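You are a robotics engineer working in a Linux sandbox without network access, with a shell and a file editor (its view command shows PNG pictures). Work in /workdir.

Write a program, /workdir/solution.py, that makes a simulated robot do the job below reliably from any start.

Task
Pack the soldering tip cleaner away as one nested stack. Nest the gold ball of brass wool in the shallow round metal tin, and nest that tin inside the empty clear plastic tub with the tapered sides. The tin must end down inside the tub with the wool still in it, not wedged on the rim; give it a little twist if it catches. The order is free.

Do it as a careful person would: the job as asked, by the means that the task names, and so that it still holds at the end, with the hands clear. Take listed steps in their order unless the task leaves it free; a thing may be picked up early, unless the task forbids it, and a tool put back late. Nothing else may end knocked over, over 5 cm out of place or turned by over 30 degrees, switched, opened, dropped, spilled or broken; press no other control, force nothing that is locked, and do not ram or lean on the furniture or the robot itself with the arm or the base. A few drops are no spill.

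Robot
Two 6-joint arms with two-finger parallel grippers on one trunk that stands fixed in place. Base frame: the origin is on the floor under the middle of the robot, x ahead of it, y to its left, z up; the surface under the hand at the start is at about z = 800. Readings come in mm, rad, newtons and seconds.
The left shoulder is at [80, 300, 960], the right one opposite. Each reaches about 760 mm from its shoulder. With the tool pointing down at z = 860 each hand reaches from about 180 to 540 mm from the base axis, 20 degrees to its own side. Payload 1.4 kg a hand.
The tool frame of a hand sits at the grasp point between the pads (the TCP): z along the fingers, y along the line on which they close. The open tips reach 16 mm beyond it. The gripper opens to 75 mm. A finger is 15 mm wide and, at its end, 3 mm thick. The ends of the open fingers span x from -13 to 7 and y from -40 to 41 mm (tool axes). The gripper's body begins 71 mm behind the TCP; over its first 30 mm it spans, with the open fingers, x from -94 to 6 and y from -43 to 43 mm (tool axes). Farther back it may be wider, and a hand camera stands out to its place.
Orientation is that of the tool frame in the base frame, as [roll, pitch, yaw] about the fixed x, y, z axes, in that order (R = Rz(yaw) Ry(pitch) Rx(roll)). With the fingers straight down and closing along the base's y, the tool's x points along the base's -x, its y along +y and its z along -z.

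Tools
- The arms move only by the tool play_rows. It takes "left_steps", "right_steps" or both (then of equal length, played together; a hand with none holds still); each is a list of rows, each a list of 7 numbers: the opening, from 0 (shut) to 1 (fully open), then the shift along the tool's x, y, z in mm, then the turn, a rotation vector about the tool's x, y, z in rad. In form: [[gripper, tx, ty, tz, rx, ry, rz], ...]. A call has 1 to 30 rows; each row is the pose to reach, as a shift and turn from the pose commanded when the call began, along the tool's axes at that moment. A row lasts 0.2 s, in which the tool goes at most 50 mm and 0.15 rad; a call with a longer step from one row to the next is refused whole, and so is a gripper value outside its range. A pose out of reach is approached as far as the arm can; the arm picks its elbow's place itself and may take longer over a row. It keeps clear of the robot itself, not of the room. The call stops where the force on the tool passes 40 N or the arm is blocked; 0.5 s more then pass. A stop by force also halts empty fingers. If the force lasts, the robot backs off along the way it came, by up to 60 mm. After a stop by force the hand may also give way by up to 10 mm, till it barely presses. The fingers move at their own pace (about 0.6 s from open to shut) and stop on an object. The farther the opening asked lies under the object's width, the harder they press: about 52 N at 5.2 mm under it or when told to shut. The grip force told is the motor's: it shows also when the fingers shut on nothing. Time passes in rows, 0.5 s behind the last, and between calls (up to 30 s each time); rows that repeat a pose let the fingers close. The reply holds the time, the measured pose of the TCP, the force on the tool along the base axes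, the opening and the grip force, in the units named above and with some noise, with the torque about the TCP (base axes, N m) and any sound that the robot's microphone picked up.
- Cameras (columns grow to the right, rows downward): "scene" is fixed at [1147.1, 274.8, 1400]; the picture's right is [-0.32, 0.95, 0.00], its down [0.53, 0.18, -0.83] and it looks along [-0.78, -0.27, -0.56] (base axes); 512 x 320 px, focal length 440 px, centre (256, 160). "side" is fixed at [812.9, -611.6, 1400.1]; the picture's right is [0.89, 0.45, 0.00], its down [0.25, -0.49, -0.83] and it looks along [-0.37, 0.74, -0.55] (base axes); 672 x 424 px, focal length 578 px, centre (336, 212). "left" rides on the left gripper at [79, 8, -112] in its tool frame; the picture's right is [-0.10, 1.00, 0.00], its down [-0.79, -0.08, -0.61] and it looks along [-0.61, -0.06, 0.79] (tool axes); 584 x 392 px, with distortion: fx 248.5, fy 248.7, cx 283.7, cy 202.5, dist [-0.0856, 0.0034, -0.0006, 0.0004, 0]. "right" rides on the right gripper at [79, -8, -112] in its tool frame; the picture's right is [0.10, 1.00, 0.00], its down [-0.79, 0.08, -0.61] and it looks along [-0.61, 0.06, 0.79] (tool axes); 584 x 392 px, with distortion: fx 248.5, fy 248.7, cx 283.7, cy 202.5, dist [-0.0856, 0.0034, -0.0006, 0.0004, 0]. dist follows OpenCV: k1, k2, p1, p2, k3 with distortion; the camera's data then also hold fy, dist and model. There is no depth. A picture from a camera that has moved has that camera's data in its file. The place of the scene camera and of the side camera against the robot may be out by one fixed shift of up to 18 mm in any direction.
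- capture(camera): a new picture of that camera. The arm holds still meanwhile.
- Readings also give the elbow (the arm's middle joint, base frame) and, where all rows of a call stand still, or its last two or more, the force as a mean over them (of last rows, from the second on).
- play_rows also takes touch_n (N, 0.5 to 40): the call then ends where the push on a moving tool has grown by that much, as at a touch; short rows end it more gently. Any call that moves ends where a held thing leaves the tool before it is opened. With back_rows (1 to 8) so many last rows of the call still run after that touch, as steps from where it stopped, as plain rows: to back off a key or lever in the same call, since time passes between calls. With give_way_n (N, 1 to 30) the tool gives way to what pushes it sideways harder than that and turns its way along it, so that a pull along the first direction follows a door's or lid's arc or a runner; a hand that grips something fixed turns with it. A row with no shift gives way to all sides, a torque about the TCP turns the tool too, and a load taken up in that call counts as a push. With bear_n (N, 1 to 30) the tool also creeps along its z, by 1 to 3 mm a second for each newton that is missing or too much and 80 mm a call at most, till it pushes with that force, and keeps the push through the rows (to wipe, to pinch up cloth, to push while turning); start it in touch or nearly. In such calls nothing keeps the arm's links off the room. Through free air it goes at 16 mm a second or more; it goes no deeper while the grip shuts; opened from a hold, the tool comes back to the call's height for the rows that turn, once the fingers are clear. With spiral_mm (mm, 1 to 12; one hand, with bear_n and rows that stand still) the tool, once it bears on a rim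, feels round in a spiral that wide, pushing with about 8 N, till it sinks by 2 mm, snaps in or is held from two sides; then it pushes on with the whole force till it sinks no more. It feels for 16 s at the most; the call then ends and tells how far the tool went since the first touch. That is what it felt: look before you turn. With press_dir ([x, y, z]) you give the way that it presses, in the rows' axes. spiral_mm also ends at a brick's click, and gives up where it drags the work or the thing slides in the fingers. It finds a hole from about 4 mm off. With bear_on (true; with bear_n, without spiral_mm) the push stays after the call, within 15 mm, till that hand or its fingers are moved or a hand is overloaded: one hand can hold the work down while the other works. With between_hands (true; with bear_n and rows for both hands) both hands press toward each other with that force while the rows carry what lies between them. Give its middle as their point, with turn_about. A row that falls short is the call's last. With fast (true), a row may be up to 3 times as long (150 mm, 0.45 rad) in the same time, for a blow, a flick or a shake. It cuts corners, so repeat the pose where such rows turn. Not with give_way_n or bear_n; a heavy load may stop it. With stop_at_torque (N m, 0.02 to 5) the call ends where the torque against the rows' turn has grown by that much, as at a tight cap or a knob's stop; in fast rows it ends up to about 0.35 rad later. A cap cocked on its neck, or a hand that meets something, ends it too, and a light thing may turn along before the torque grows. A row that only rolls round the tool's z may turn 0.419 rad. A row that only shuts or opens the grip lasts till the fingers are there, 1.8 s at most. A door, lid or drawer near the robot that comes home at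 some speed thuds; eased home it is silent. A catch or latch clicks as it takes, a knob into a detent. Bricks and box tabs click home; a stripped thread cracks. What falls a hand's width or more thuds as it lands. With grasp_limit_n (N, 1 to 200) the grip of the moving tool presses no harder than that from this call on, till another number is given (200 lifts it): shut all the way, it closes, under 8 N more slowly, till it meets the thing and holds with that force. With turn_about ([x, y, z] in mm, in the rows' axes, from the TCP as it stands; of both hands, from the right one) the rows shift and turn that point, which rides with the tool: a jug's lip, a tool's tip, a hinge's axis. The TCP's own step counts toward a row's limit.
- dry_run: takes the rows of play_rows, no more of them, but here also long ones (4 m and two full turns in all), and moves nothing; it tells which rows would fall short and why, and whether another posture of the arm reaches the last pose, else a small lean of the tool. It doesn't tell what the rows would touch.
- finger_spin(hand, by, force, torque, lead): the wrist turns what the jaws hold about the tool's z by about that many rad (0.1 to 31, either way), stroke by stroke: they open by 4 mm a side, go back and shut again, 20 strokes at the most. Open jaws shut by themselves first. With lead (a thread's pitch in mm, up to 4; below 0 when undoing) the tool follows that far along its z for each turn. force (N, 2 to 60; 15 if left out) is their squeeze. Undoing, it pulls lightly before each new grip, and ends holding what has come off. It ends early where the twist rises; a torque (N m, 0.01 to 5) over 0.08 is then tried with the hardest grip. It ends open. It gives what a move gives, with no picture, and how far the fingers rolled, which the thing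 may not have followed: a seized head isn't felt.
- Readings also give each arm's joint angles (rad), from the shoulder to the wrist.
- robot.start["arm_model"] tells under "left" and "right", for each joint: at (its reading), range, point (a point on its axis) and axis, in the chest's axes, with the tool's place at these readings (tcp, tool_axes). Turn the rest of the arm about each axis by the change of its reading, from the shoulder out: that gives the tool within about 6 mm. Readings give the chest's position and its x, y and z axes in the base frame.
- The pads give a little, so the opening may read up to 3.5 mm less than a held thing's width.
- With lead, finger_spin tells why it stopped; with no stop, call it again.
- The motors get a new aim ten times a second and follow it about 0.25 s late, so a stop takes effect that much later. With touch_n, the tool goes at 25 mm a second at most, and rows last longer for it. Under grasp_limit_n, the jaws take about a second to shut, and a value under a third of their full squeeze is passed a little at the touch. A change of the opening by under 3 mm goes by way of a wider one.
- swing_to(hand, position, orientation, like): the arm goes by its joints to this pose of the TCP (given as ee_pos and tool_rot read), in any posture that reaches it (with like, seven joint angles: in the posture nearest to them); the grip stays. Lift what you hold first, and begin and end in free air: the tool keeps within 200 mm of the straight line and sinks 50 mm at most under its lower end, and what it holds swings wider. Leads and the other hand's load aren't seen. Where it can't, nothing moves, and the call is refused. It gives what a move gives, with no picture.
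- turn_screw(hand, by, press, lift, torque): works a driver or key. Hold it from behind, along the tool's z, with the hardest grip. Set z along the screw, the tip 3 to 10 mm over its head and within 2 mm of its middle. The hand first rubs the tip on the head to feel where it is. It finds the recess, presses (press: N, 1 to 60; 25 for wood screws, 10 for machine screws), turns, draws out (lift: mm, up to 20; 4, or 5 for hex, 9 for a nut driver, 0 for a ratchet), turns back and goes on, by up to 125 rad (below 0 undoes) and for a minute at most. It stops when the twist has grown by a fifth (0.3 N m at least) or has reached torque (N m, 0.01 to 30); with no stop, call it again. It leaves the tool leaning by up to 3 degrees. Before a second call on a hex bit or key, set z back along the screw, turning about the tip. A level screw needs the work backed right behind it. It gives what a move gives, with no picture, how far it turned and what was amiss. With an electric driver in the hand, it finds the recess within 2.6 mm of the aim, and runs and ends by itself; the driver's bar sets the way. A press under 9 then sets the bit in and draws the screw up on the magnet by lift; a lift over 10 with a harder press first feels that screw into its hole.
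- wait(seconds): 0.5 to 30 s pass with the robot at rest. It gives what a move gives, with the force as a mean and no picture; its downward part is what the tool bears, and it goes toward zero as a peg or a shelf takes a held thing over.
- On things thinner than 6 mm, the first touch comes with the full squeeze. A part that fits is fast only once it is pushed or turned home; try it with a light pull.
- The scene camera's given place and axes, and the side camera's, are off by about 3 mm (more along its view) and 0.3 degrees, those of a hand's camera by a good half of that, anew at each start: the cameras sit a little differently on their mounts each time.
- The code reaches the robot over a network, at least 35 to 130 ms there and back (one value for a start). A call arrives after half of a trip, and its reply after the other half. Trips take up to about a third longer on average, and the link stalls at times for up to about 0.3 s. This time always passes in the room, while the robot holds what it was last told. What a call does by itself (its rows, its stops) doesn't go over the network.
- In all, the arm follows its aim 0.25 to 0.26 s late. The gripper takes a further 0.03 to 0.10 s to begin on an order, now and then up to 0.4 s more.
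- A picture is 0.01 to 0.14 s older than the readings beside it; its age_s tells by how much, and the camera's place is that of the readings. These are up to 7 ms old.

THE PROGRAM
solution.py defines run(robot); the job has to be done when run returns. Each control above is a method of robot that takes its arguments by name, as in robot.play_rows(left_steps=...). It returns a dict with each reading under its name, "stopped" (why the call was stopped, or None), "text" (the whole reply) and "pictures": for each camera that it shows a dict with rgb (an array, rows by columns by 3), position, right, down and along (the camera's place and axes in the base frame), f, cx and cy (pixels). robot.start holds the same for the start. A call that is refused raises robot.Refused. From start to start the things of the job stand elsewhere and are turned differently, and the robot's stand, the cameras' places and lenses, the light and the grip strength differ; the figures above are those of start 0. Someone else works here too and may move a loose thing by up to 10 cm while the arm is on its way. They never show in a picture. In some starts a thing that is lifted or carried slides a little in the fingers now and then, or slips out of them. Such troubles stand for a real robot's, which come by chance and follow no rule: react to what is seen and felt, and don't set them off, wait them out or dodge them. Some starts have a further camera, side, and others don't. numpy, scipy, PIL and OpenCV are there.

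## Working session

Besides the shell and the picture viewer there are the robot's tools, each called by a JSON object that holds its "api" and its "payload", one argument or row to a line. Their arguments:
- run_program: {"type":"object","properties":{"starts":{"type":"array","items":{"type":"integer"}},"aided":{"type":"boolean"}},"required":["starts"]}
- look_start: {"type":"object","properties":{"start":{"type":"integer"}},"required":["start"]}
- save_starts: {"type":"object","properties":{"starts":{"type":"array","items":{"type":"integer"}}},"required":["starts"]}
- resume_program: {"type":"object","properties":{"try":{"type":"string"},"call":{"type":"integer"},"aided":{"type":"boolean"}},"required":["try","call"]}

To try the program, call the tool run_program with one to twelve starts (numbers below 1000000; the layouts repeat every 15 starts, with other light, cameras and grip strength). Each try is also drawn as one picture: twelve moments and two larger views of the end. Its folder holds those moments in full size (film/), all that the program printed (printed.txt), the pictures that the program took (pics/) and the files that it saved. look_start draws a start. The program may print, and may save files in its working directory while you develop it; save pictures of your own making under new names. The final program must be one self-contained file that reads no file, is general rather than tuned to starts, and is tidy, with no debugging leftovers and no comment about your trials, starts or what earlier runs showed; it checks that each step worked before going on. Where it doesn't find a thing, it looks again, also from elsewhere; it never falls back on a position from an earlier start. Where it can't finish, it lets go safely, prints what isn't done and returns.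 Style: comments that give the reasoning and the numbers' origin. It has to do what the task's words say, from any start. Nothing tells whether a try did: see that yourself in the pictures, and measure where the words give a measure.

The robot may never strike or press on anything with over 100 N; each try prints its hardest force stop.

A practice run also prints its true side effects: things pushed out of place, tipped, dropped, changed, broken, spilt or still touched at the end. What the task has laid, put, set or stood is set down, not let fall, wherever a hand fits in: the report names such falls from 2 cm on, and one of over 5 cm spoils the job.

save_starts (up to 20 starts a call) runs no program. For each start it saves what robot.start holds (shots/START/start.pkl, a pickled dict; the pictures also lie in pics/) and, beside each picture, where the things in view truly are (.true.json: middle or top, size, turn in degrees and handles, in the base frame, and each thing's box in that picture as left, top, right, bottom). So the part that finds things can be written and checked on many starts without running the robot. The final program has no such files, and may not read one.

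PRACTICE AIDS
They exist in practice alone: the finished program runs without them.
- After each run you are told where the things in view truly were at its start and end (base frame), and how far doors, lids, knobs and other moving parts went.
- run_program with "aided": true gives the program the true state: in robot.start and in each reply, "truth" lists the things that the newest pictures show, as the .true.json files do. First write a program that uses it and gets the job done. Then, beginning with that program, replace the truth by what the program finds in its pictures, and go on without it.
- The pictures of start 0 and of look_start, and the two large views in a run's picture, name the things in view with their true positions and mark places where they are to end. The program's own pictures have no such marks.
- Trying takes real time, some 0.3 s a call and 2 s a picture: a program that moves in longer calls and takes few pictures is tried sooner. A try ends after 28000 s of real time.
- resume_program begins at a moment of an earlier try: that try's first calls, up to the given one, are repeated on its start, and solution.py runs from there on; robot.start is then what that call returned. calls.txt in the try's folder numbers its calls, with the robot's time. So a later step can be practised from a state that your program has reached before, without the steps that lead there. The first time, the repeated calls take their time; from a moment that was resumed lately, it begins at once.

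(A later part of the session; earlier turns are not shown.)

{"api": "run_program", "payload": {
  "starts": [1,2,3,5],
  "aided": true
}}

```text
start 1: the program ran to its end; ended at 135 s after 135 calls; force stops 0; side effects: parts tub was pushed out of place; parts tub is still touched; picture: runs/013_start1/film.png
truly, at the start (base frame, mm): brass wool middle [650.0, -60.0, 813.0], turned -90.0 degrees; tip cleaner tin middle [612.0, 38.0, 812.0], turned 103.0 degrees; plastic tub middle [642.0, 173.0, 824.0], turned -137.0 degrees; cleaning brush middle [515.0, -330.0, 817.0], turned -78.0 degrees; rechargeable battery middle [508.0, 376.0, 828.0], turned -15.0 degrees; repair form pad middle [529.0, 276.0, 803.0], turned -97.0 degrees; rechargeable battery middle [510.0, 398.0, 828.0], turned -38.0 degrees; rechargeable battery middle [511.0, 419.0, 828.0], turned -61.0 degrees; terminal block middle [525.0, -190.0, 813.0], turned -97.0 degrees; slotted terminal screw middle [527.0, -174.0, 828.0], turned to 0.0 degrees (shut 0.0, open 340.0); battery rack middle [512.0, 430.0, 808.0], turned -94.0 degrees; rechargeable battery middle [513.0, 441.0, 828.0], turned -84.0 degrees; rechargeable battery middle [514.0, 462.0, 828.0], turned -107.0 degrees; lid middle [610.0, -300.0, 847.0], turned -120.0 degrees; flux jar middle [610.0, -300.0, 825.0], turned -120.0 degrees; rechargeable battery middle [516.0, 484.0, 828.0], turned -130.0 degrees
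truly, at the end (base frame, mm): brass wool middle [393.0, 299.0, 932.0], turned -56.0 degrees; tip cleaner tin middle [391.0, 299.0, 928.0], turned 124.0 degrees; plastic tub middle [389.0, 300.0, 936.0], turned -126.0 degrees; cleaning brush middle [515.0, -330.0, 817.0], turned -78.0 degrees; rechargeable battery middle [508.0, 376.0, 828.0], turned -15.0 degrees; rechargeable battery middle [510.0, 398.0, 828.0], turned -38.0 degrees; cross-head terminal screw middle [523.0, -206.0, 828.0], turned to 0.0 degrees (shut 0.0, open 340.0); repair form pad middle [529.0, 276.0, 803.0], turned -97.0 degrees; rechargeable battery middle [511.0, 419.0, 828.0], turned -61.0 degrees; slotted terminal screw middle [527.0, -174.0, 828.0], turned to 0.0 degrees (shut 0.0, open 340.0); terminal block middle [525.0, -190.0, 813.0], turned -97.0 degrees; rechargeable battery middle [513.0, 441.0, 828.0], turned -84.0 degrees; battery rack middle [512.0, 430.0, 808.0], turned -94.0 degrees; lid middle [610.0, -300.0, 847.0], turned -120.0 degrees; rechargeable battery middle [514.0, 462.0, 828.0], turned -107.0 degrees; flux jar middle [610.0, -300.0, 825.0], turned -120.0 degrees
truly, parts that move: slotted terminal screw turns from 0 (shut) to 340 (open) degrees: 0 at the start, 0 to 0 on the way, 0 at the end; cross-head terminal screw turns from 0 (shut) to 340 (open) degrees: 0 at the start, 0 to 0 on the way, 0 at the end; pouch zip slides from 0 (shut) to 110 (open) mm: 0 at the start, 0 to 0 on the way, 0 at the end; tool pouch lid turns from 0 (shut) to 160 (open) degrees: -0 at the start, -0 to -0 on the way, -0 at the end; bit case latch turns from 0 (shut) to 75 (open) degrees: 0 at the start, 0 to 0 on the way, 0 at the end; bit case lid turns from 0 (shut) to 150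 (open) degrees: -0 at the start, -0 to -0 on the way, -0 at the end
ool393,299,932/18 tin391,299,928/18 tub389,300,936/18

start 2: the program ran to its end; ended at 193 s after 161 calls; force stops 0; side effects: none; picture: runs/013_start2/film.png
truly, at the start (base frame, mm): brass wool middle [687.0, -185.0, 813.0], turned 178.0 degrees; tip cleaner tin middle [630.0, -50.0, 812.0], turned -90.0 degrees; plastic tub middle [642.0, 73.0, 824.0], turned -137.0 degrees; rechargeable battery middle [510.0, 298.0, 828.0], turned -38.0 degrees; rechargeable battery middle [508.0, 276.0, 828.0], turned -15.0 degrees; rechargeable battery middle [511.0, 319.0, 828.0], turned -61.0 degrees; rechargeable battery middle [513.0, 341.0, 828.0], turned -84.0 degrees; cross-head terminal screw middle [523.0, -306.0, 828.0], turned to 0.0 degrees (shut 0.0, open 340.0); battery rack middle [512.0, 330.0, 808.0], turned -94.0 degrees; slotted terminal screw middle [527.0, -274.0, 828.0], turned to 0.0 degrees (shut 0.0, open 340.0); rechargeable battery middle [514.0, 362.0, 828.0], turned -107.0 degrees; terminal block middle [525.0, -290.0, 813.0], turned -97.0 degrees; rechargeable battery middle [516.0, 384.0, 828.0], turned -130.0 degrees; cleaning brush middle [515.0, -430.0, 817.0], turned -78.0 degrees; repair form pad middle [529.0, 176.0, 803.0], turned -97.0 degrees; radio board middle [535.0, -165.0, 809.0], turned -114.0 degrees
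truly, at the end (base frame, mm): brass wool middle [634.0, -45.0, 817.0], turned -175.0 degrees; tip cleaner tin middle [634.0, -45.0, 812.0], turned -90.0 degrees; plastic tub middle [642.0, 73.0, 824.0], turned -137.0 degrees; rechargeable battery middle [510.0, 298.0, 828.0], turned -38.0 degrees; rechargeable battery middle [508.0, 276.0, 828.0], turned -15.0 degrees; rechargeable battery middle [511.0, 319.0, 828.0], turned -61.0 degrees; rechargeable battery middle [513.0, 341.0, 828.0], turned -84.0 degrees; cross-head terminal screw middle [523.0, -306.0, 828.0], turned to 0.0 degrees (shut 0.0, open 340.0); slotted terminal screw middle [527.0, -274.0, 828.0], turned to 0.0 degrees (shut 0.0, open 340.0); rechargeable battery middle [514.0, 362.0, 828.0], turned -107.0 degrees; battery rack middle [512.0, 330.0, 808.0], turned -94.0 degrees; terminal block middle [525.0, -290.0, 813.0], turned -97.0 degrees; rechargeable battery middle [516.0, 384.0, 828.0], turned -130.0 degrees; cleaning brush middle [515.0, -430.0, 817.0], turned -78.0 degrees; repair form pad middle [529.0, 176.0, 803.0], turned -97.0 degrees; radio board middle [535.0, -165.0, 809.0], turned -114.0 degrees
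truly, parts that move: cross-head terminal screw turns from 0 (shut) to 340 (open) degrees: 0 at the start, 0 to 0 on the way, 0 at the end; slotted terminal screw turns from 0 (shut) to 340 (open) degrees: 0 at the start, 0 to 0 on the way, 0 at the end; pouch zip slides from 0 (shut) to 110 (open) mm: 0 at the start, 0 to 0 on the way, 0 at the end; tool pouch lid turns from 0 (shut) to 160 (open) degrees: -0 at the start, -0 to -0 on the way, -0 at the end
the tin is out of sight
the tin is out of sight
the tin is out of sight
the tin is out of sight
the tin is out of sight
ool634,-45,817/0 tin634,-45,812/0 tub642,73,824/0

start 3: the program ran to its end; ended at 165 s after 163 calls; force stops 0; side effects: parts tub was pushed out of place; parts tub is still touched; picture: runs/013_start3/film.png
truly, at the start (base frame, mm): brass wool middle [626.0, 77.0, 813.0], turned -163.0 degrees; tip cleaner tin middle [620.0, -50.0, 812.0], turned 90.0 degrees; plastic tub middle [608.0, -173.0, 824.0], turned 43.0 degrees; orange-ringed screwdriver bit middle [418.0, -328.0, 815.0], turned 46.0 degrees; yellow-ringed screwdriver bit middle [424.0, -334.0, 815.0], turned 46.0 degrees; green-ringed screwdriver bit middle [444.0, -289.0, 815.0], turned 46.0 degrees; black-ringed screwdriver bit middle [430.0, -340.0, 815.0], turned 46.0 degrees; cross-head screwdriver middle [400.0, -233.0, 813.0], turned 45.0 degrees; fuse box lid middle [353.0, 368.0, 840.0], turned to -0.0 degrees (shut 0.0, open 110.0); sticky note middle [467.0, -280.0, 824.0], turned 46.0 degrees; white-ringed screwdriver bit middle [468.0, -312.0, 815.0], turned 46.0 degrees; fuse box middle [353.0, 368.0, 827.0], turned 0.0 degrees; bit case lid middle [468.0, -272.0, 821.0],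 turned to -0.0 degrees (shut 0.0, open 150.0); bit case middle [466.0, -271.0, 810.0], turned 46.0 degrees; wire offcut middle [361.0, -359.0, 800.0], turned 90.0 degrees; pump plunger middle [328.0, 252.0, 807.0], slid to -0.0 (shut 0.0, open 18.0)
truly, at the end (base frame, mm): brass wool middle [393.0, -299.0, 920.0], turned 165.0 degrees; tip cleaner tin middle [391.0, -300.0, 915.0], turned 76.0 degrees; plastic tub middle [390.0, -300.0, 923.0], turned 32.0 degrees; fuse box lid middle [353.0, 368.0, 840.0], turned to -0.0 degrees (shut 0.0, open 110.0); cross-head screwdriver middle [400.0, -233.0, 813.0], turned 45.0 degrees; black-ringed screwdriver bit middle [430.0, -340.0, 815.0], turned 46.0 degrees; sticky note middle [467.0, -280.0, 824.0], turned 46.0 degrees; bit case lid middle [468.0, -272.0, 821.0], turned to -0.0 degrees (shut 0.0, open 150.0); white-ringed screwdriver bit middle [468.0, -312.0, 815.0], turned 46.0 degrees; fuse box middle [353.0, 368.0, 827.0], turned 0.0 degrees; bit case middle [466.0, -271.0, 810.0], turned 46.0 degrees; wire offcut middle [361.0, -359.0, 800.0], turned 90.0 degrees; ratchet screwdriver middle [336.0, 329.0, 828.0], turned 9.0 degrees; multimeter dial middle [378.0, 438.0, 861.0], turned to 0.0 degrees (shut 0.0, open 180.0); soldering gun middle [278.0, -261.0, 820.0], turned -88.0 degrees; bit case latch middle [492.0, -307.0, 811.0], turned to 0.0 degrees (shut 0.0, open 75.0)
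truly, parts that move: fuse box lid turns from 0 (shut) to 110 (open) degrees: -0 at the start, -0 to -0 on the way, -0 at the end; bit case lid turns from 0 (shut) to 150 (open) degrees: -0 at the start, -0 to -0 on the way, -0 at the end; pump plunger slides from 0 (shut) to 18 (open) mm: -0 at the start, -0 to -0 on the way, -0 at the end; soldering iron switch slides from 0 (shut) to 6 (open) mm: -0 at the start, -0 to -0 on the way, -0 at the end; multimeter dial turns from 0 (shut) to 180 (open) degrees: 0 at the start, 0 to 0 on the way, 0 at the end; heat-sink clip jaw turns from 0 (shut) to 22 (open) degrees: -0 at the start, -0 to -0 on the way, -0 at the end; bit case latch turns from 0 (shut) to 75 (open) degrees: 0 at the start, 0 to 0 on the way, 0 at the end; tool pouch lid turns from 0 (shut) to 160 (open) degrees: -0 at the start, -0 to -0 on the way, -0 at the end
the right arm was stopped: stopped in row 5 (right hand): the held thing left the tool; the commanded pose is now the measured one
ool393,-299,920/16 tin391,-300,915/16 tub390,-300,923/16

start 5: the program ran to its end; ended at 248 s after 225 calls; force stops 0; side effects: none; picture: runs/013_start5/film.png
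truly, at the start (base frame, mm): brass wool middle [663.0, -47.0, 813.0], turned 5.0 degrees; tip cleaner tin middle [572.0, 135.0, 812.0], turned 83.0 degrees; plastic tub middle [692.0, 173.0, 824.0], turned -137.0 degrees; cleaning brush middle [565.0, -330.0, 817.0], turned -78.0 degrees; rechargeable battery middle [558.0, 376.0, 828.0], turned -15.0 degrees; rechargeable battery middle [560.0, 398.0, 828.0], turned -38.0 degrees; repair form pad middle [579.0, 276.0, 803.0], turned -97.0 degrees; rechargeable battery middle [561.0, 419.0, 828.0], turned -61.0 degrees; terminal block middle [575.0, -190.0, 813.0], turned -97.0 degrees; battery rack middle [562.0, 430.0, 808.0], turned -94.0 degrees; rechargeable battery middle [563.0, 441.0, 828.0], turned -84.0 degrees; rechargeable battery middle [564.0, 462.0, 828.0], turned -107.0 degrees; rechargeable battery middle [566.0, 484.0, 828.0], turned -130.0 degrees; lid middle [660.0, -300.0, 847.0], turned -120.0 degrees; flux jar middle [660.0, -300.0, 825.0], turned -120.0 degrees; kitchen scale middle [608.0, -520.0, 809.0], turned 0.0 degrees
truly, at the end (base frame, mm): brass wool middle [610.0, 146.0, 817.0], turned 29.0 degrees; tip cleaner tin middle [611.0, 146.0, 812.0], turned 89.0 degrees; plastic tub middle [692.0, 173.0, 824.0], turned -137.0 degrees; cleaning brush middle [565.0, -330.0, 817.0], turned -78.0 degrees; rechargeable battery middle [558.0, 376.0, 828.0], turned -15.0 degrees; rechargeable battery middle [560.0, 398.0, 828.0], turned -38.0 degrees; cross-head terminal screw middle [573.0, -206.0, 828.0], turned to 0.0 degrees (shut 0.0, open 340.0); rechargeable battery middle [561.0, 419.0, 828.0], turned -61.0 degrees; repair form pad middle [579.0, 276.0, 803.0], turned -97.0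 degrees; slotted terminal screw middle [577.0, -174.0, 828.0], turned to 0.0 degrees (shut 0.0, open 340.0); terminal block middle [575.0, -190.0, 813.0], turned -97.0 degrees; rechargeable battery middle [563.0, 441.0, 828.0], turned -84.0 degrees; battery rack middle [562.0, 430.0, 808.0], turned -94.0 degrees; rechargeable battery middle [564.0, 462.0, 828.0], turned -107.0 degrees; lid middle [660.0, -300.0, 847.0], turned -120.0 degrees; rechargeable battery middle [566.0, 484.0, 828.0], turned -130.0 degrees
truly, parts that move: slotted terminal screw turns from 0 (shut) to 340 (open) degrees: 0 at the start, 0 to 0 on the way, 0 at the end; cross-head terminal screw turns from 0 (shut) to 340 (open) degrees: 0 at the start, 0 to 0 on the way, 0 at the end; pouch zip slides from 0 (shut) to 110 (open) mm: 0 at the start, 0 to 0 on the way, 0 at the end; tool pouch lid turns from 0 (shut) to 160 (open) degrees: -0 at the start, -0 to -0 on the way, -0 at the end; bit case latch turns from 0 (shut) to 75 (open) degrees: 0 at the start, 0 to 0 on the way, 0 at the end; bit case lid turns from 0 (shut) to 150 (open) degrees: -0 at the start, -0 to -0 on the way, -0 at the end
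the left arm was stopped: stopped in row 5 (left hand): the held thing left the tool; the commanded pose is now the measured one
the left arm was stopped: stopped in row 5 (left hand): the held thing left the tool; the commanded pose is now the measured one
the left arm was stopped: stopped in row 5 (left hand): the held thing left the tool; the commanded pose is now the measured one
the tub is out of sight
the tub is out of sight
ool610,146,817/0 tin611,146,812/0 tub692,173,824/0
```

```bash
cd /workdir; ls; wc -l src/*.py; for s in 1 2 3 5; do echo "=== $s"; cat runs/013_start$s/notes.txt | cut -c1-220; done
```

```text
an1.py
an2.py
an3.py
an4.py
an5.py
ba.py
calib.py
common.py
dat.py
exp_base.py
kin.py
lag.py
mk.sh
pairs.py
pics
runs
sheet.py
shots
solution.py
src
start0
t_mount.py
v
   35 src/00_head.py
   64 src/10_view.py
   87 src/20_track.py
  125 src/30_fit.py
  149 src/40_arm.py
  211 src/50_job.py
   38 src/dev_rec.py
   52 src/exp1.py
   18 src/exp2.py
   56 src/exp3.py
   68 src/exp4.py
   22 src/exp5.py
   24 src/exp6.py
  949 total
=== 1
mount right [-1.1  0.5 -1. ] 801.4
    tin far tin [-9.5 -4.9 -4.3] [2.5 0.1] 0.43
    wool far wool [-8.8 -4.6 -3.3] [-0.4  0.6] 0.37
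    wool pick 60 wool [-34.1  15.5  -7.3] [0.1 1.1] 0.07
    wool pick 60 wool [-5.8 -3.6 -4.8] [-0.6 -0.6] 0.36
    wool pick 60 wool [-6.  -3.3 -2.7] [ 0.7 -1.3] 0.34
    wool pick 30 wool [-4.7 -3.8 -2.8] [ 0.5 -0.2] 0.3
    wool pick 14 wool [-2.9 -3.8 -4. ] [0.5 0.7] 0.33
    wool pick 0 wool [-1.5 -2.6 -4.5] [ 1.2 -0.8] 0.32
grasp right tilt 44 miss [ 1.5  0.9 -1.1]
    wool grip wool [ 0.5 -2.1 -5. ] [ 0.8 -0.7] 0.24
held 49.0 [10.3 -0.1 24.7]
    wool carry 0 wool [-0.9 -1.  -3.8] [1.  0.1] 0.32
held 49.0 [10.1 -0.4 24.3]
    wool carry 0 tin [-3.3 -1.1 -0.5] [ 1.8 -1.4] 0.37
    wool carry 1 wool [-0.7 -1.6 -4.3] [-0.2  0.4] 0.28
held 49.0 [ 9.9 -0.1 24.5]
    wool carry 1 tin [-4.3 -1.7 -2.7] [ 1.  -1.1] 0.39
aim 0.0 [-0.   0.   2.1] ool609,37,846/1 tin612,38,812/0 tub642,173,824/0
sunk False 15.2 49.0 ool613,41,830/1 tin613,40,812/0 tub642,173,824/0
open ool611,41,817/0 tin611,42,812/0 tub642,173,824/0
up ool611,41,817/0 tin611,42,812/0 tub642,173,824/0
mount left [ 0.2 -0.1 -0.7] 799.1
    tub far tub [-6.5 -0.3 -7.3] [ 2.6 -0.4] 0.32
    tin far tin [-8.1  3.3 -4.3] [0.4 0.3] 0.26
    tin pick 60 tin [-4.4  4.  -0.9] [1.  0.1] 0.28
    tin pick 30 tin [-1.9  2.9 -1.2] [ 1.5 -0.5] 0.26
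    tin pick 14 tin [-1.7  2.2 -1.6] [ 1.5 -0.1] 0.27
    tin pick 0 tin [-1.2  1.  -1.7] [0.1 0.7] 0.24
    tin pick 0 tin [-1.1  0.9 -1.8] [0.1 0.9] 0.24
grasp left tilt 33 miss [ 1.4 -1.2 -0. ]
    tin grip tin [ 0.5  0.2 -3.8] [-0.   0.2] 0.2
held 58.8 [ 7.8 -2.4 24.4]
    tin carry 0 tin [ 2.1  1.  -1.8] [-0.   0.2] 0.19
held 58.8 [ 7.1 -2.  24.2]
    tin carry 0 tub [-2.7  2.3 -1. ] [ 2.2 -0.6] 0.25
    tin carry 0 tub [-2.7  2.4 -0.9] [ 2.3 -0.6] 0.25
    tin carry 1 tin [ 1.6 -1.  -2.6] [-0.3  0.5] 0.26
held 58.8 [ 7.5 -2.8 23.7]
    tin carry 1 tub [-1.9  0.7 -0.9] [ 2.1 -0.6] 0.31
aim 0.0 [ 0.9 -0.1  5.4] ool640,176,878/0 tin640,176,874/0 tub642,173,824/0
sunk False 13.6 58.8 ool651,174,835/3 tin651,174,830/3 tub645,175,824/0
open ool651,172,821/0 tin650,172,817/0 tub646,174,824/0
up ool638,175,824/3 tin637,175,820/3 tub633,177,827/3
=== 2
mount right [1.  3.5 3.4] 796.4
    tin far tin [-1.1 -3.6 -3. ] [ 1.3 -0. ] 0.43
    wool far wool [-2.9 -3.7 -3.3] [-0.3 -0.5] 0.35
    wool pick 60 wool [ 46.2 -57.    9.9] [-0.   0.4] 0.12
    wool pick 60 wool [ 1.  -5.6 -0.1] [-0.5  1. ] 0.33
    wool pick 60 wool [-0.7 -2.   0.7] [-0.5  0.4] 0.36
    wool pick 30 wool [-0.8 -1.7  0.2] [-0.  -1.1] 0.37
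    wool pick 14 wool [ 0.  -3.3 -0. ] [-1.   0.1] 0.35
    wool pick 0 wool [ 1.7 -4.1 -1.9] [ 0.2 -0.4] 0.36
grasp right tilt 35 miss [ 1.7 -1.5 -1.6]
    wool grip wool [ 0.5 -4.  -0.7] [-0.9 -1. ] 0.34
held 49.0 [10.6  0.1 24.9]
    wool carry 0 wool [ 0.2 -1.4 -0.4] [-0.1 -0.7] 0.45
held 49.0 [10.8  0.4 25.1]
    wool carry 0 tin [ 0.7 -1.4 -0.8] [ 1.  -0.5] 0.41
    wool carry 1 wool [ 2.  -1.7  1.7] [-0.9 -1. ] 0.18
held 49.0 [ 9.   0.5 24.3]
    wool carry 1 tin [ 1.4 -1.5 -0.1] [ 0.4 -0.5] 0.31
aim 0.0 [0.6 0.8 3.3] ool630,-49,845/0 tin630,-50,812/0 tub642,73,824/0
sunk False 14.8 49.0 ool636,-45,826/2 tin635,-46,813/0 tub642,73,824/0
open ool634,-45,817/0 tin634,-45,812/0 tub642,73,824/0
up ool634,-45,817/0 tin634,-45,812/0 tub642,73,824/0
mount left [-1.6  1.9 -0.4] 798.0
    tub far tub [-2.   3.3 -4.1] [ 2.  -0.5] 0.32
    tin far tin [-3.1  6.  -2.1] [ 1.  -0.4] 0.23
    tin pick 60 tin [ 2.2  5.  -0.9] [ 0.6 -0. ] 0.24
    tin pick 60 tin [ 2.3  5.  -0.9] [ 0.5 -0. ] 0.24
    tin pick 30 tin [ 3.5  4.  -0.5] [-0.1  0.9] 0.21
    tin pick 30 tin [ 3.4  4.1 -0.5] [-0.2  0.9] 0.21
    tin pick 14 tin [ 5.5  2.6 -0.6] [-0.8  1.1] 0.19
    tin pick 14 tin [ 5.6  2.6 -0.6] [-0.9  1.1] 0.19
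TROUBLE the tin is out of sight ool634,-45,817/0 tin634,-45,812/0 tub642,73,824/0
    tub far tub [-1.7  4.5 -3.4] [ 2.  -0.7] 0.33
    tin far tin [-1.8  6.3 -2.1] [ 0.2 -0.1] 0.21
    tin pick 60 tin [ 2.5  4.8 -0.5] [0.3 0.2] 0.25
    tin pick 30 tin [ 3.6  4.1 -0.1] [-0.3  0.9] 0.21
    tin pick 30 tin [ 3.6  4.1 -0.1] [-0.3  0.9] 0.21
    tin pick 14 tin [ 6.1  2.3 -1. ] [-1.2  1.4] 0.18
    tin pick 14 tin [ 6.3  2.2 -1.2] [-1.   1.3] 0.18
TROUBLE the tin is out of sight ool634,-45,817/0 tin634,-45,812/0 tub642,73,824/0
    tub far tub [-1.7  4.5 -3.1] [ 2.1 -0.5] 0.33
    tin far tin [-1.8  4.4 -3.4] [0.6 0.3] 0.22
    tin pick 60 tin [ 0.6  2.5 -0.5] [0.9 0.2] 0.25
    tin pick 60 tin [ 0.7  2.4 -0.4] [0.7 0.3] 0.25
    tin pick 30 tin [ 3.3  2.8 -0.3] [-0.4  1.2] 0.2
    tin pick 30 tin [ 3.3  2.9 -0.3] [-0.3  1.1] 0.2
TROUBLE the tin is out of sight ool634,-45,817/0 tin634,-45,812/0 tub642,73,824/0
    tub far tub [-1.2  4.7 -3.5] [ 2.  -0.4] 0.33
    tin far tin [-2.7  5.7 -2.2] [0.5 0.4] 0.21
    tin pick 60 tin [ 2.6  4.5 -1.2] [0.5 0.6] 0.23
    tin pick 60 tin [ 2.6  4.5 -1.3] [0.5 0.5] 0.23
    tin pick 30 tin [ 3.6  3.9 -0.2] [0.2 0.5] 0.21
    tin pick 30 tin [ 3.7  3.9 -0.2] [0.1 0.5] 0.21
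    tin pick 14 tin [ 6.   2.2 -0.7] [-1.4  1.3] 0.18
    tin pick 14 tin [ 6.   2.3 -0.6] [-1.4  1.3] 0.18
TROUBLE the tin is out of sight ool634,-45,817/0 tin634,-45,812/0 tub642,73,824/0
    tub far tub [-0.8  4.3 -4.1] [ 2.  -0.4] 0.34
    tin far tin [-2.8  6.4 -2. ] [0.5 0.2] 0.22
    tin pick 60 tin [ 2.5  5.  -0.9] [0.5 0.2] 0.25
    tin pick 60 tin [ 2.3  5.1 -0.8] [0.6 0.2] 0.25
    tin pick 30 tin [ 3.8  3.8 -0.1] [-0.3  1. ] 0.21
    tin pick 30 tin [ 3.7  3.8 -0. ] [-0.4  0.9] 0.21
    tin pick 14 tin [ 3.9  1.3 -0.6] [-0.8  1.3] 0.2
    tin pick 14 tin [ 3.9  1.4 -0.8] [-0.5  0.9] 0.2
TROUBLE the tin is out of sight ool634,-45,817/0 tin634,-45,812/0 tub642,73,824/0
=== 3
mount right [2.4 1.7 0.8] 800.0
mount left [-1.4  0.2 -1.7] 798.3
    tin far tin [ 4.4  1.8 -3.6] [ 0.7 -0.9] 0.36
    wool far wool [ 5.5  2.1 -6.5] [0.3 0.8] 0.31
    wool pick 60 wool [ 5.5  1.  -4.3] [-1.  -0.3] 0.3
    wool pick 30 wool [ 5.5  1.7 -2.4] [-0.3  0.2] 0.31
    wool pick 14 wool [ 4.1  1.1 -1.3] [-0.9  0.7] 0.33
    wool pick 0 wool [ 4.4 -0.9 -2.4] [0.2 1. ] 0.38
grasp left tilt 46 miss [ 0.7 -1.6 -1.7]
    wool grip wool [ 5.8 -0.9 -2.8] [-0.1  0.2] 0.36
held 49.9 [14.2 -1.3 25.5]
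    wool carry 0 wool [ 4.8 -2.3 -2.1] [1.9 0.2] 0.48
held 49.9 [14.2 -1.9 25.3]
    wool carry 0 tin [ 7.  -3.2 -3.3] [0.1 0.2] 0.39
    wool carry 1 wool [ 5.8 -1.8 -0.3] [ 2.  -0.4] 0.27
held 49.9 [13.2 -1.9 24.8]
    wool carry 1 tin [ 5.  -1.4 -0.5] [-0.4  0.1] 0.31
aim 0.0 [-1.4  0.1 -9.9] ool617,-50,832/3 tin619,-50,812/0 tub608,-173,824/0
sunk False 22.3 49.9 ool621,-52,834/2 tin619,-50,812/0 tub608,-173,824/0
    wool carry 2 wool [ 6.8 -2.7  7.5] [ 2.5 -1.7] 0.25
held 49.9 [ 7.9 -4.1 21.7]
    wool carry 2 tin [6.2 0.6 0.7] [ 0.3 -0.2] 0.32
aim -3.5 [-0.2  0.3 -1.9] ool611,-44,836/3 tin612,-46,812/0 tub608,-173,824/0
sunk False 17.0 49.9 ool618,-48,825/1 tin617,-48,812/0 tub608,-173,824/0
open ool618,-47,817/0 tin617,-47,812/0 tub608,-173,824/0
up ool611,-43,829/1 tin610,-42,825/1 tub608,-173,824/0
    tub far tub [-3.  -7.6 -0.8] [1.5 1.4] 0.27
    tin far tin [-0.2 -8.2 -0.8] [0.5 0.3] 0.33
    tin pick 60 tin [ 0.2 -6.6  2.1] [0.4 0.4] 0.38
    tin pick 30 tin [ 1.6 -6.   2.1] [0.2 0.2] 0.35
    tin pick 14 tin [ 2.5 -5.2  2.1] [-0.2  0.1] 0.31
    tin pick 0 tin [ 2.8 -6.   1.3] [0.3 0.3] 0.31
grasp right tilt 32 miss [-1.3 -0.7 -1.4]
    tin grip tin [ 2.7 -4.5 -0.2] [ 1.7 -0.1] 0.26
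held 56.9 [15.9 -1.  29.4]
TROUBLE the right arm was stopped: stopped in row 5 (right hand): the held thing left the tool; the commanded pose is now the measured one ool608,-46,817/0 tin607,-46,812/0 tub608,-173,824/0
    tub far tub [-2.6 -8.4 -0.4] [1.4 1.1] 0.27
    tin far tin [-1.5 -8.7 -0.2] [0.6 0.6] 0.29
    tin pick 60 tin [ 2.3 -9.4  1.7] [0.1 0.3] 0.41
    tin pick 30 tin [ 2.4 -8.5  2.5] [ 0.3 -0.1] 0.38
    tin pick 14 tin [ 3.3 -8.4  2.3] [0.  0.4] 0.35
    tin pick 0 tin [ 2.9 -7.3  1.7] [0.5 0.6] 0.33
grasp right tilt 31 miss [-0.2  1.7 -0.9]
    tin grip tin [ 4.  -6.5 -0.9] [1.6 0.4] 0.28
held 57.3 [12.1 -1.6 26.6]
    tin carry 0 tin [ 3.9 -6.8  1. ] [0.7 0.5] 0.32
held 57.3 [11.5 -2.2 26.2]
    tin carry 0 tub [ 2.6 -7.9  4.6] [0.6 1.3] 0.22
    tin carry 0 tub [ 2.5 -7.9  4.7] [0.6 1.3] 0.22
    tin carry 1 tin [ 0.1 -7.4  2. ] [0.5 0.6] 0.22
held 56.9 [14.5 -2.3 28.3]
    tin carry 1 tub [ 0.  -7.5  2.8] [1.4 0.4] 0.28
aim 0.0 [-0.4  0.2  0.2] ool607,-172,871/2 tin607,-173,867/2 tub608,-173,824/0
sunk True 5.4 56.9 ool612,-172,825/1 tin611,-173,820/1 tub608,-173,824/0
open ool613,-172,821/1 tin612,-173,817/1 tub609,-174,824/1
up ool609,-173,844/1 tin609,-174,839/1 tub605,-175,846/1
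=== 5
mount right [ 0.6  3.  -2.3] 797.0
    tin far tin [ -3.6  -7.3 -10.2] [2.  0.3] 0.37
    wool far wool [-4.5 -3.2 -9.3] [ 0.1 -0.4] 0.38
    wool pick 60 wool [-1.1 -4.3 -5.7] [-0.1 -0.4] 0.33
    wool pick 30 wool [-1.  -5.5 -4.1] [-0.3 -1.1] 0.33
    wool pick 14 wool [ 0.9 -5.  -5.1] [ 0.  -0.7] 0.32
    wool pick 0 wool [ 2.  -4.2 -5.8] [ 0.4 -1. ] 0.4
grasp right tilt 45 miss [1.1 0.8 0.1]
    wool grip wool [ 1.5 -4.4 -6. ] [-0.9  0.2] 0.3
held 49.0 [11.4 -0.2 22.5]
    wool carry 0 wool [ 1.2 -4.2 -4.9] [0.6 0.6] 0.49
held 49.0 [11.4 -0.3 22.4]
    wool carry 0 tin [-0.1 -3.5 -3.9] [ 2.3 -0.9] 0.36
    wool carry 1 wool [ 2.8 -4.8 -3.2] [-1.9 -1. ] 0.34
held 49.0 [10.1 -0.3 22.3]
    wool carry 1 tin [-0.1 -4.7 -4.3] [ 1.9 -0.4] 0.36
aim 0.0 [0.1 0.6 3.1] ool569,136,846/2 tin572,135,812/0 tub692,173,824/0
sunk False 17.2 49.0 ool573,140,830/1 tin573,138,812/0 tub692,173,824/0
open ool572,137,817/0 tin573,137,812/0 tub692,173,824/0
up ool572,137,817/0 tin573,137,812/0 tub692,173,824/0
mount left [-0.7 -0.1  0.7] 795.3
    tub far tub [-4.5  1.8 -9.1] [ 2.4 -0.4] 0.27
    tin far tin [-5.2  2.8 -7.7] [ 1.5 -0.5] 0.33
    tin pick 60 tin [-0.4  3.6 -6.5] [ 1.2 -0.3] 0.35
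    tin pick 30 tin [ 0.5  2.9 -5.8] [ 1.1 -0.1] 0.32
    tin pick 14 tin [ 1.8  1.9 -6.4] [-0.4  0.5] 0.24
    tin pick 14 tin [ 1.9  1.8 -6.4] [-0.3  0.5] 0.23
    tin pick 0 tin [ 3.8  0.2 -7. ] [-0.6  0.6] 0.22
    tin pick 0 tin [ 3.7  0.2 -7. ] [-0.6  0.6] 0.22
grasp left tilt 42 miss [ 1.8 -1.3  0.2]
    tin grip tin [ 1.7  0.5 -7.2] [-0.7  0.2] 0.18
held 57.5 [15.6 -1.2 25.9]
TROUBLE the left arm was stopped: stopped in row 5 (left hand): the held thing left the tool; the commanded pose is now the measured one ool569,136,817/0 tin568,137,812/0 tub692,173,824/0
    tub far tub [-4.1  4.4 -8.9] [ 2.4 -0.6] 0.27
    tin far tin [-4.2  3.  -8.6] [ 1.3 -0.8] 0.33
    tin pick 60 tin [-0.3  3.5 -6.5] [ 0.9 -0.4] 0.34
    tin pick 30 tin [ 0.9  3.  -6.1] [ 1.1 -0.1] 0.33
    tin pick 14 tin [ 1.4  0.5 -6.5] [0.2 0.2] 0.26
    tin pick 0 tin [ 3.3  0.7 -6.3] [-0.7  0.6] 0.23
    tin pick 0 tin [ 3.5  0.7 -6.4] [-0.5  0.5] 0.23
grasp left tilt 42 miss [ 2.2  0.7 -0.1]
    tin grip tin [ 1.5 -0.4 -7.9] [1.1 1. ] 0.18
held 57.2 [16.6 -1.5 27.1]
TROUBLE the left arm was stopped: stopped in row 5 (left hand): the held thing left the tool; the commanded pose is now the measured one ool565,138,817/0 tin565,138,812/0 tub692,173,824/0
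    tub far tub [-4.3  4.2 -8.6] [ 2.5 -0.4] 0.27
    tin far tin [-4.5  2.9 -8.3] [ 1.2 -0.6] 0.34
    tin pick 60 tin [-0.4  3.5 -6.6] [ 1.2 -0.6] 0.36
    tin pick 30 tin [ 1.   3.5 -5.9] [ 1.4 -0.2] 0.32
    tin pick 14 tin [ 2.1  1.8 -6.8] [0.  0.4] 0.25
    tin pick 14 tin [ 2.1  1.9 -6.9] [0.1 0.4] 0.25
    tin pick 0 tin [ 3.2  0.3 -6.6] [-0.7  0.6] 0.23
    tin pick 0 tin [ 3.1  0.3 -6.6] [-0.7  0.7] 0.23
grasp left tilt 42 miss [ 1.6 -1.4  0.2]
    tin grip tin [ 2.1  0.7 -7. ] [-0.8  1.4] 0.2
held 57.2 [14.9 -1.2 26. ]
TROUBLE the left arm was stopped: stopped in row 5 (left hand): the held thing left the tool; the commanded pose is now the measured one ool561,139,817/0 tin561,139,812/0 tub692,173,824/0
    tub far tub [-4.4  4.9 -8.5] [ 2.5 -0.4] 0.27
    tin far tin [-4.5  2.7 -8.4] [ 1.4 -0.6] 0.33
    tin pick 60 tin [-1.7  2.2 -6.1] [ 1.4 -0.6] 0.37
    tin pick 30 tin [ 0.1  3.5 -6. ] [ 1.5 -0.5] 0.32
    tin pick 14 tin [ 1.8  1.6 -6.5] [-0.   0.2] 0.26
    tin pick 0 tin [ 3.3 -0.5 -6.9] [-0.9  0.5] 0.21
    tin pick 0 tin [ 3.3 -0.6 -6.9] [-0.8  0.5] 0.21
grasp left tilt 42 miss [ 2.  -2.  -0.4]
    tin grip tin [ 0.6  0.3 -7. ] [0.3 0. ] 0.19
held 57.2 [17.1 -1.  24.9]
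    tin carry 0 tin [ 0.1  2.7 -4.3] [-0.1  1.1] 0.18
held 57.0 [19.3 -1.8 26.9]
    tin carry 0 tub [ -8.3   1.6 -11.5] [-0.5  1. ] 0.14
    tin carry 0 tub [ -5.9 -12.  -12. ] [ 1.4 -0. ] 0.12
TROUBLE the tub is out of sight ool601,147,843/4 tin601,147,839/4 tub692,173,824/0
    tub far tub [-3.9  4.6 -9.1] [ 2.5 -0.7] 0.26
    tin far tin [-6.1  2.4 -7.3] [ 1.7 -0.2] 0.33
    tin pick 60 tin [-1.3  1.6 -6.4] [ 1.1 -0.2] 0.34
    tin pick 30 tin [ 1.   2.7 -5.4] [1. 0.] 0.31
    tin pick 14 tin [ 2.3  2.9 -5.9] [-0.3  0.3] 0.27
    tin pick 0 tin [ 3.2  1.4 -6.4] [-0.8  0.4] 0.22
    tin pick 0 tin [ 3.1  1.4 -6.3] [-0.8  0.4] 0.22
grasp left tilt 42 miss [ 1.5 -1.8  0.7]
    tin grip tin [ 1.9  1.5 -7.7] [0.6 0.4] 0.21
held 57.2 [15.3 -1.3 26.3]
    tin carry 0 tin [ 2.3  1.6 -4.8] [-0.9 -0.9] 0.18
held 57.2 [14.3 -0.9 25.8]
    tin carry 0 tub [-7.2  0.1 -9.9] [-1.4  0.4] 0.11
    tin carry 0 tub [-3.6 -5.2 -7.2] [0.3 1. ] 0.08
TROUBLE the tub is out of sight ool613,143,848/1 tin612,143,843/1 tub692,173,824/0
```

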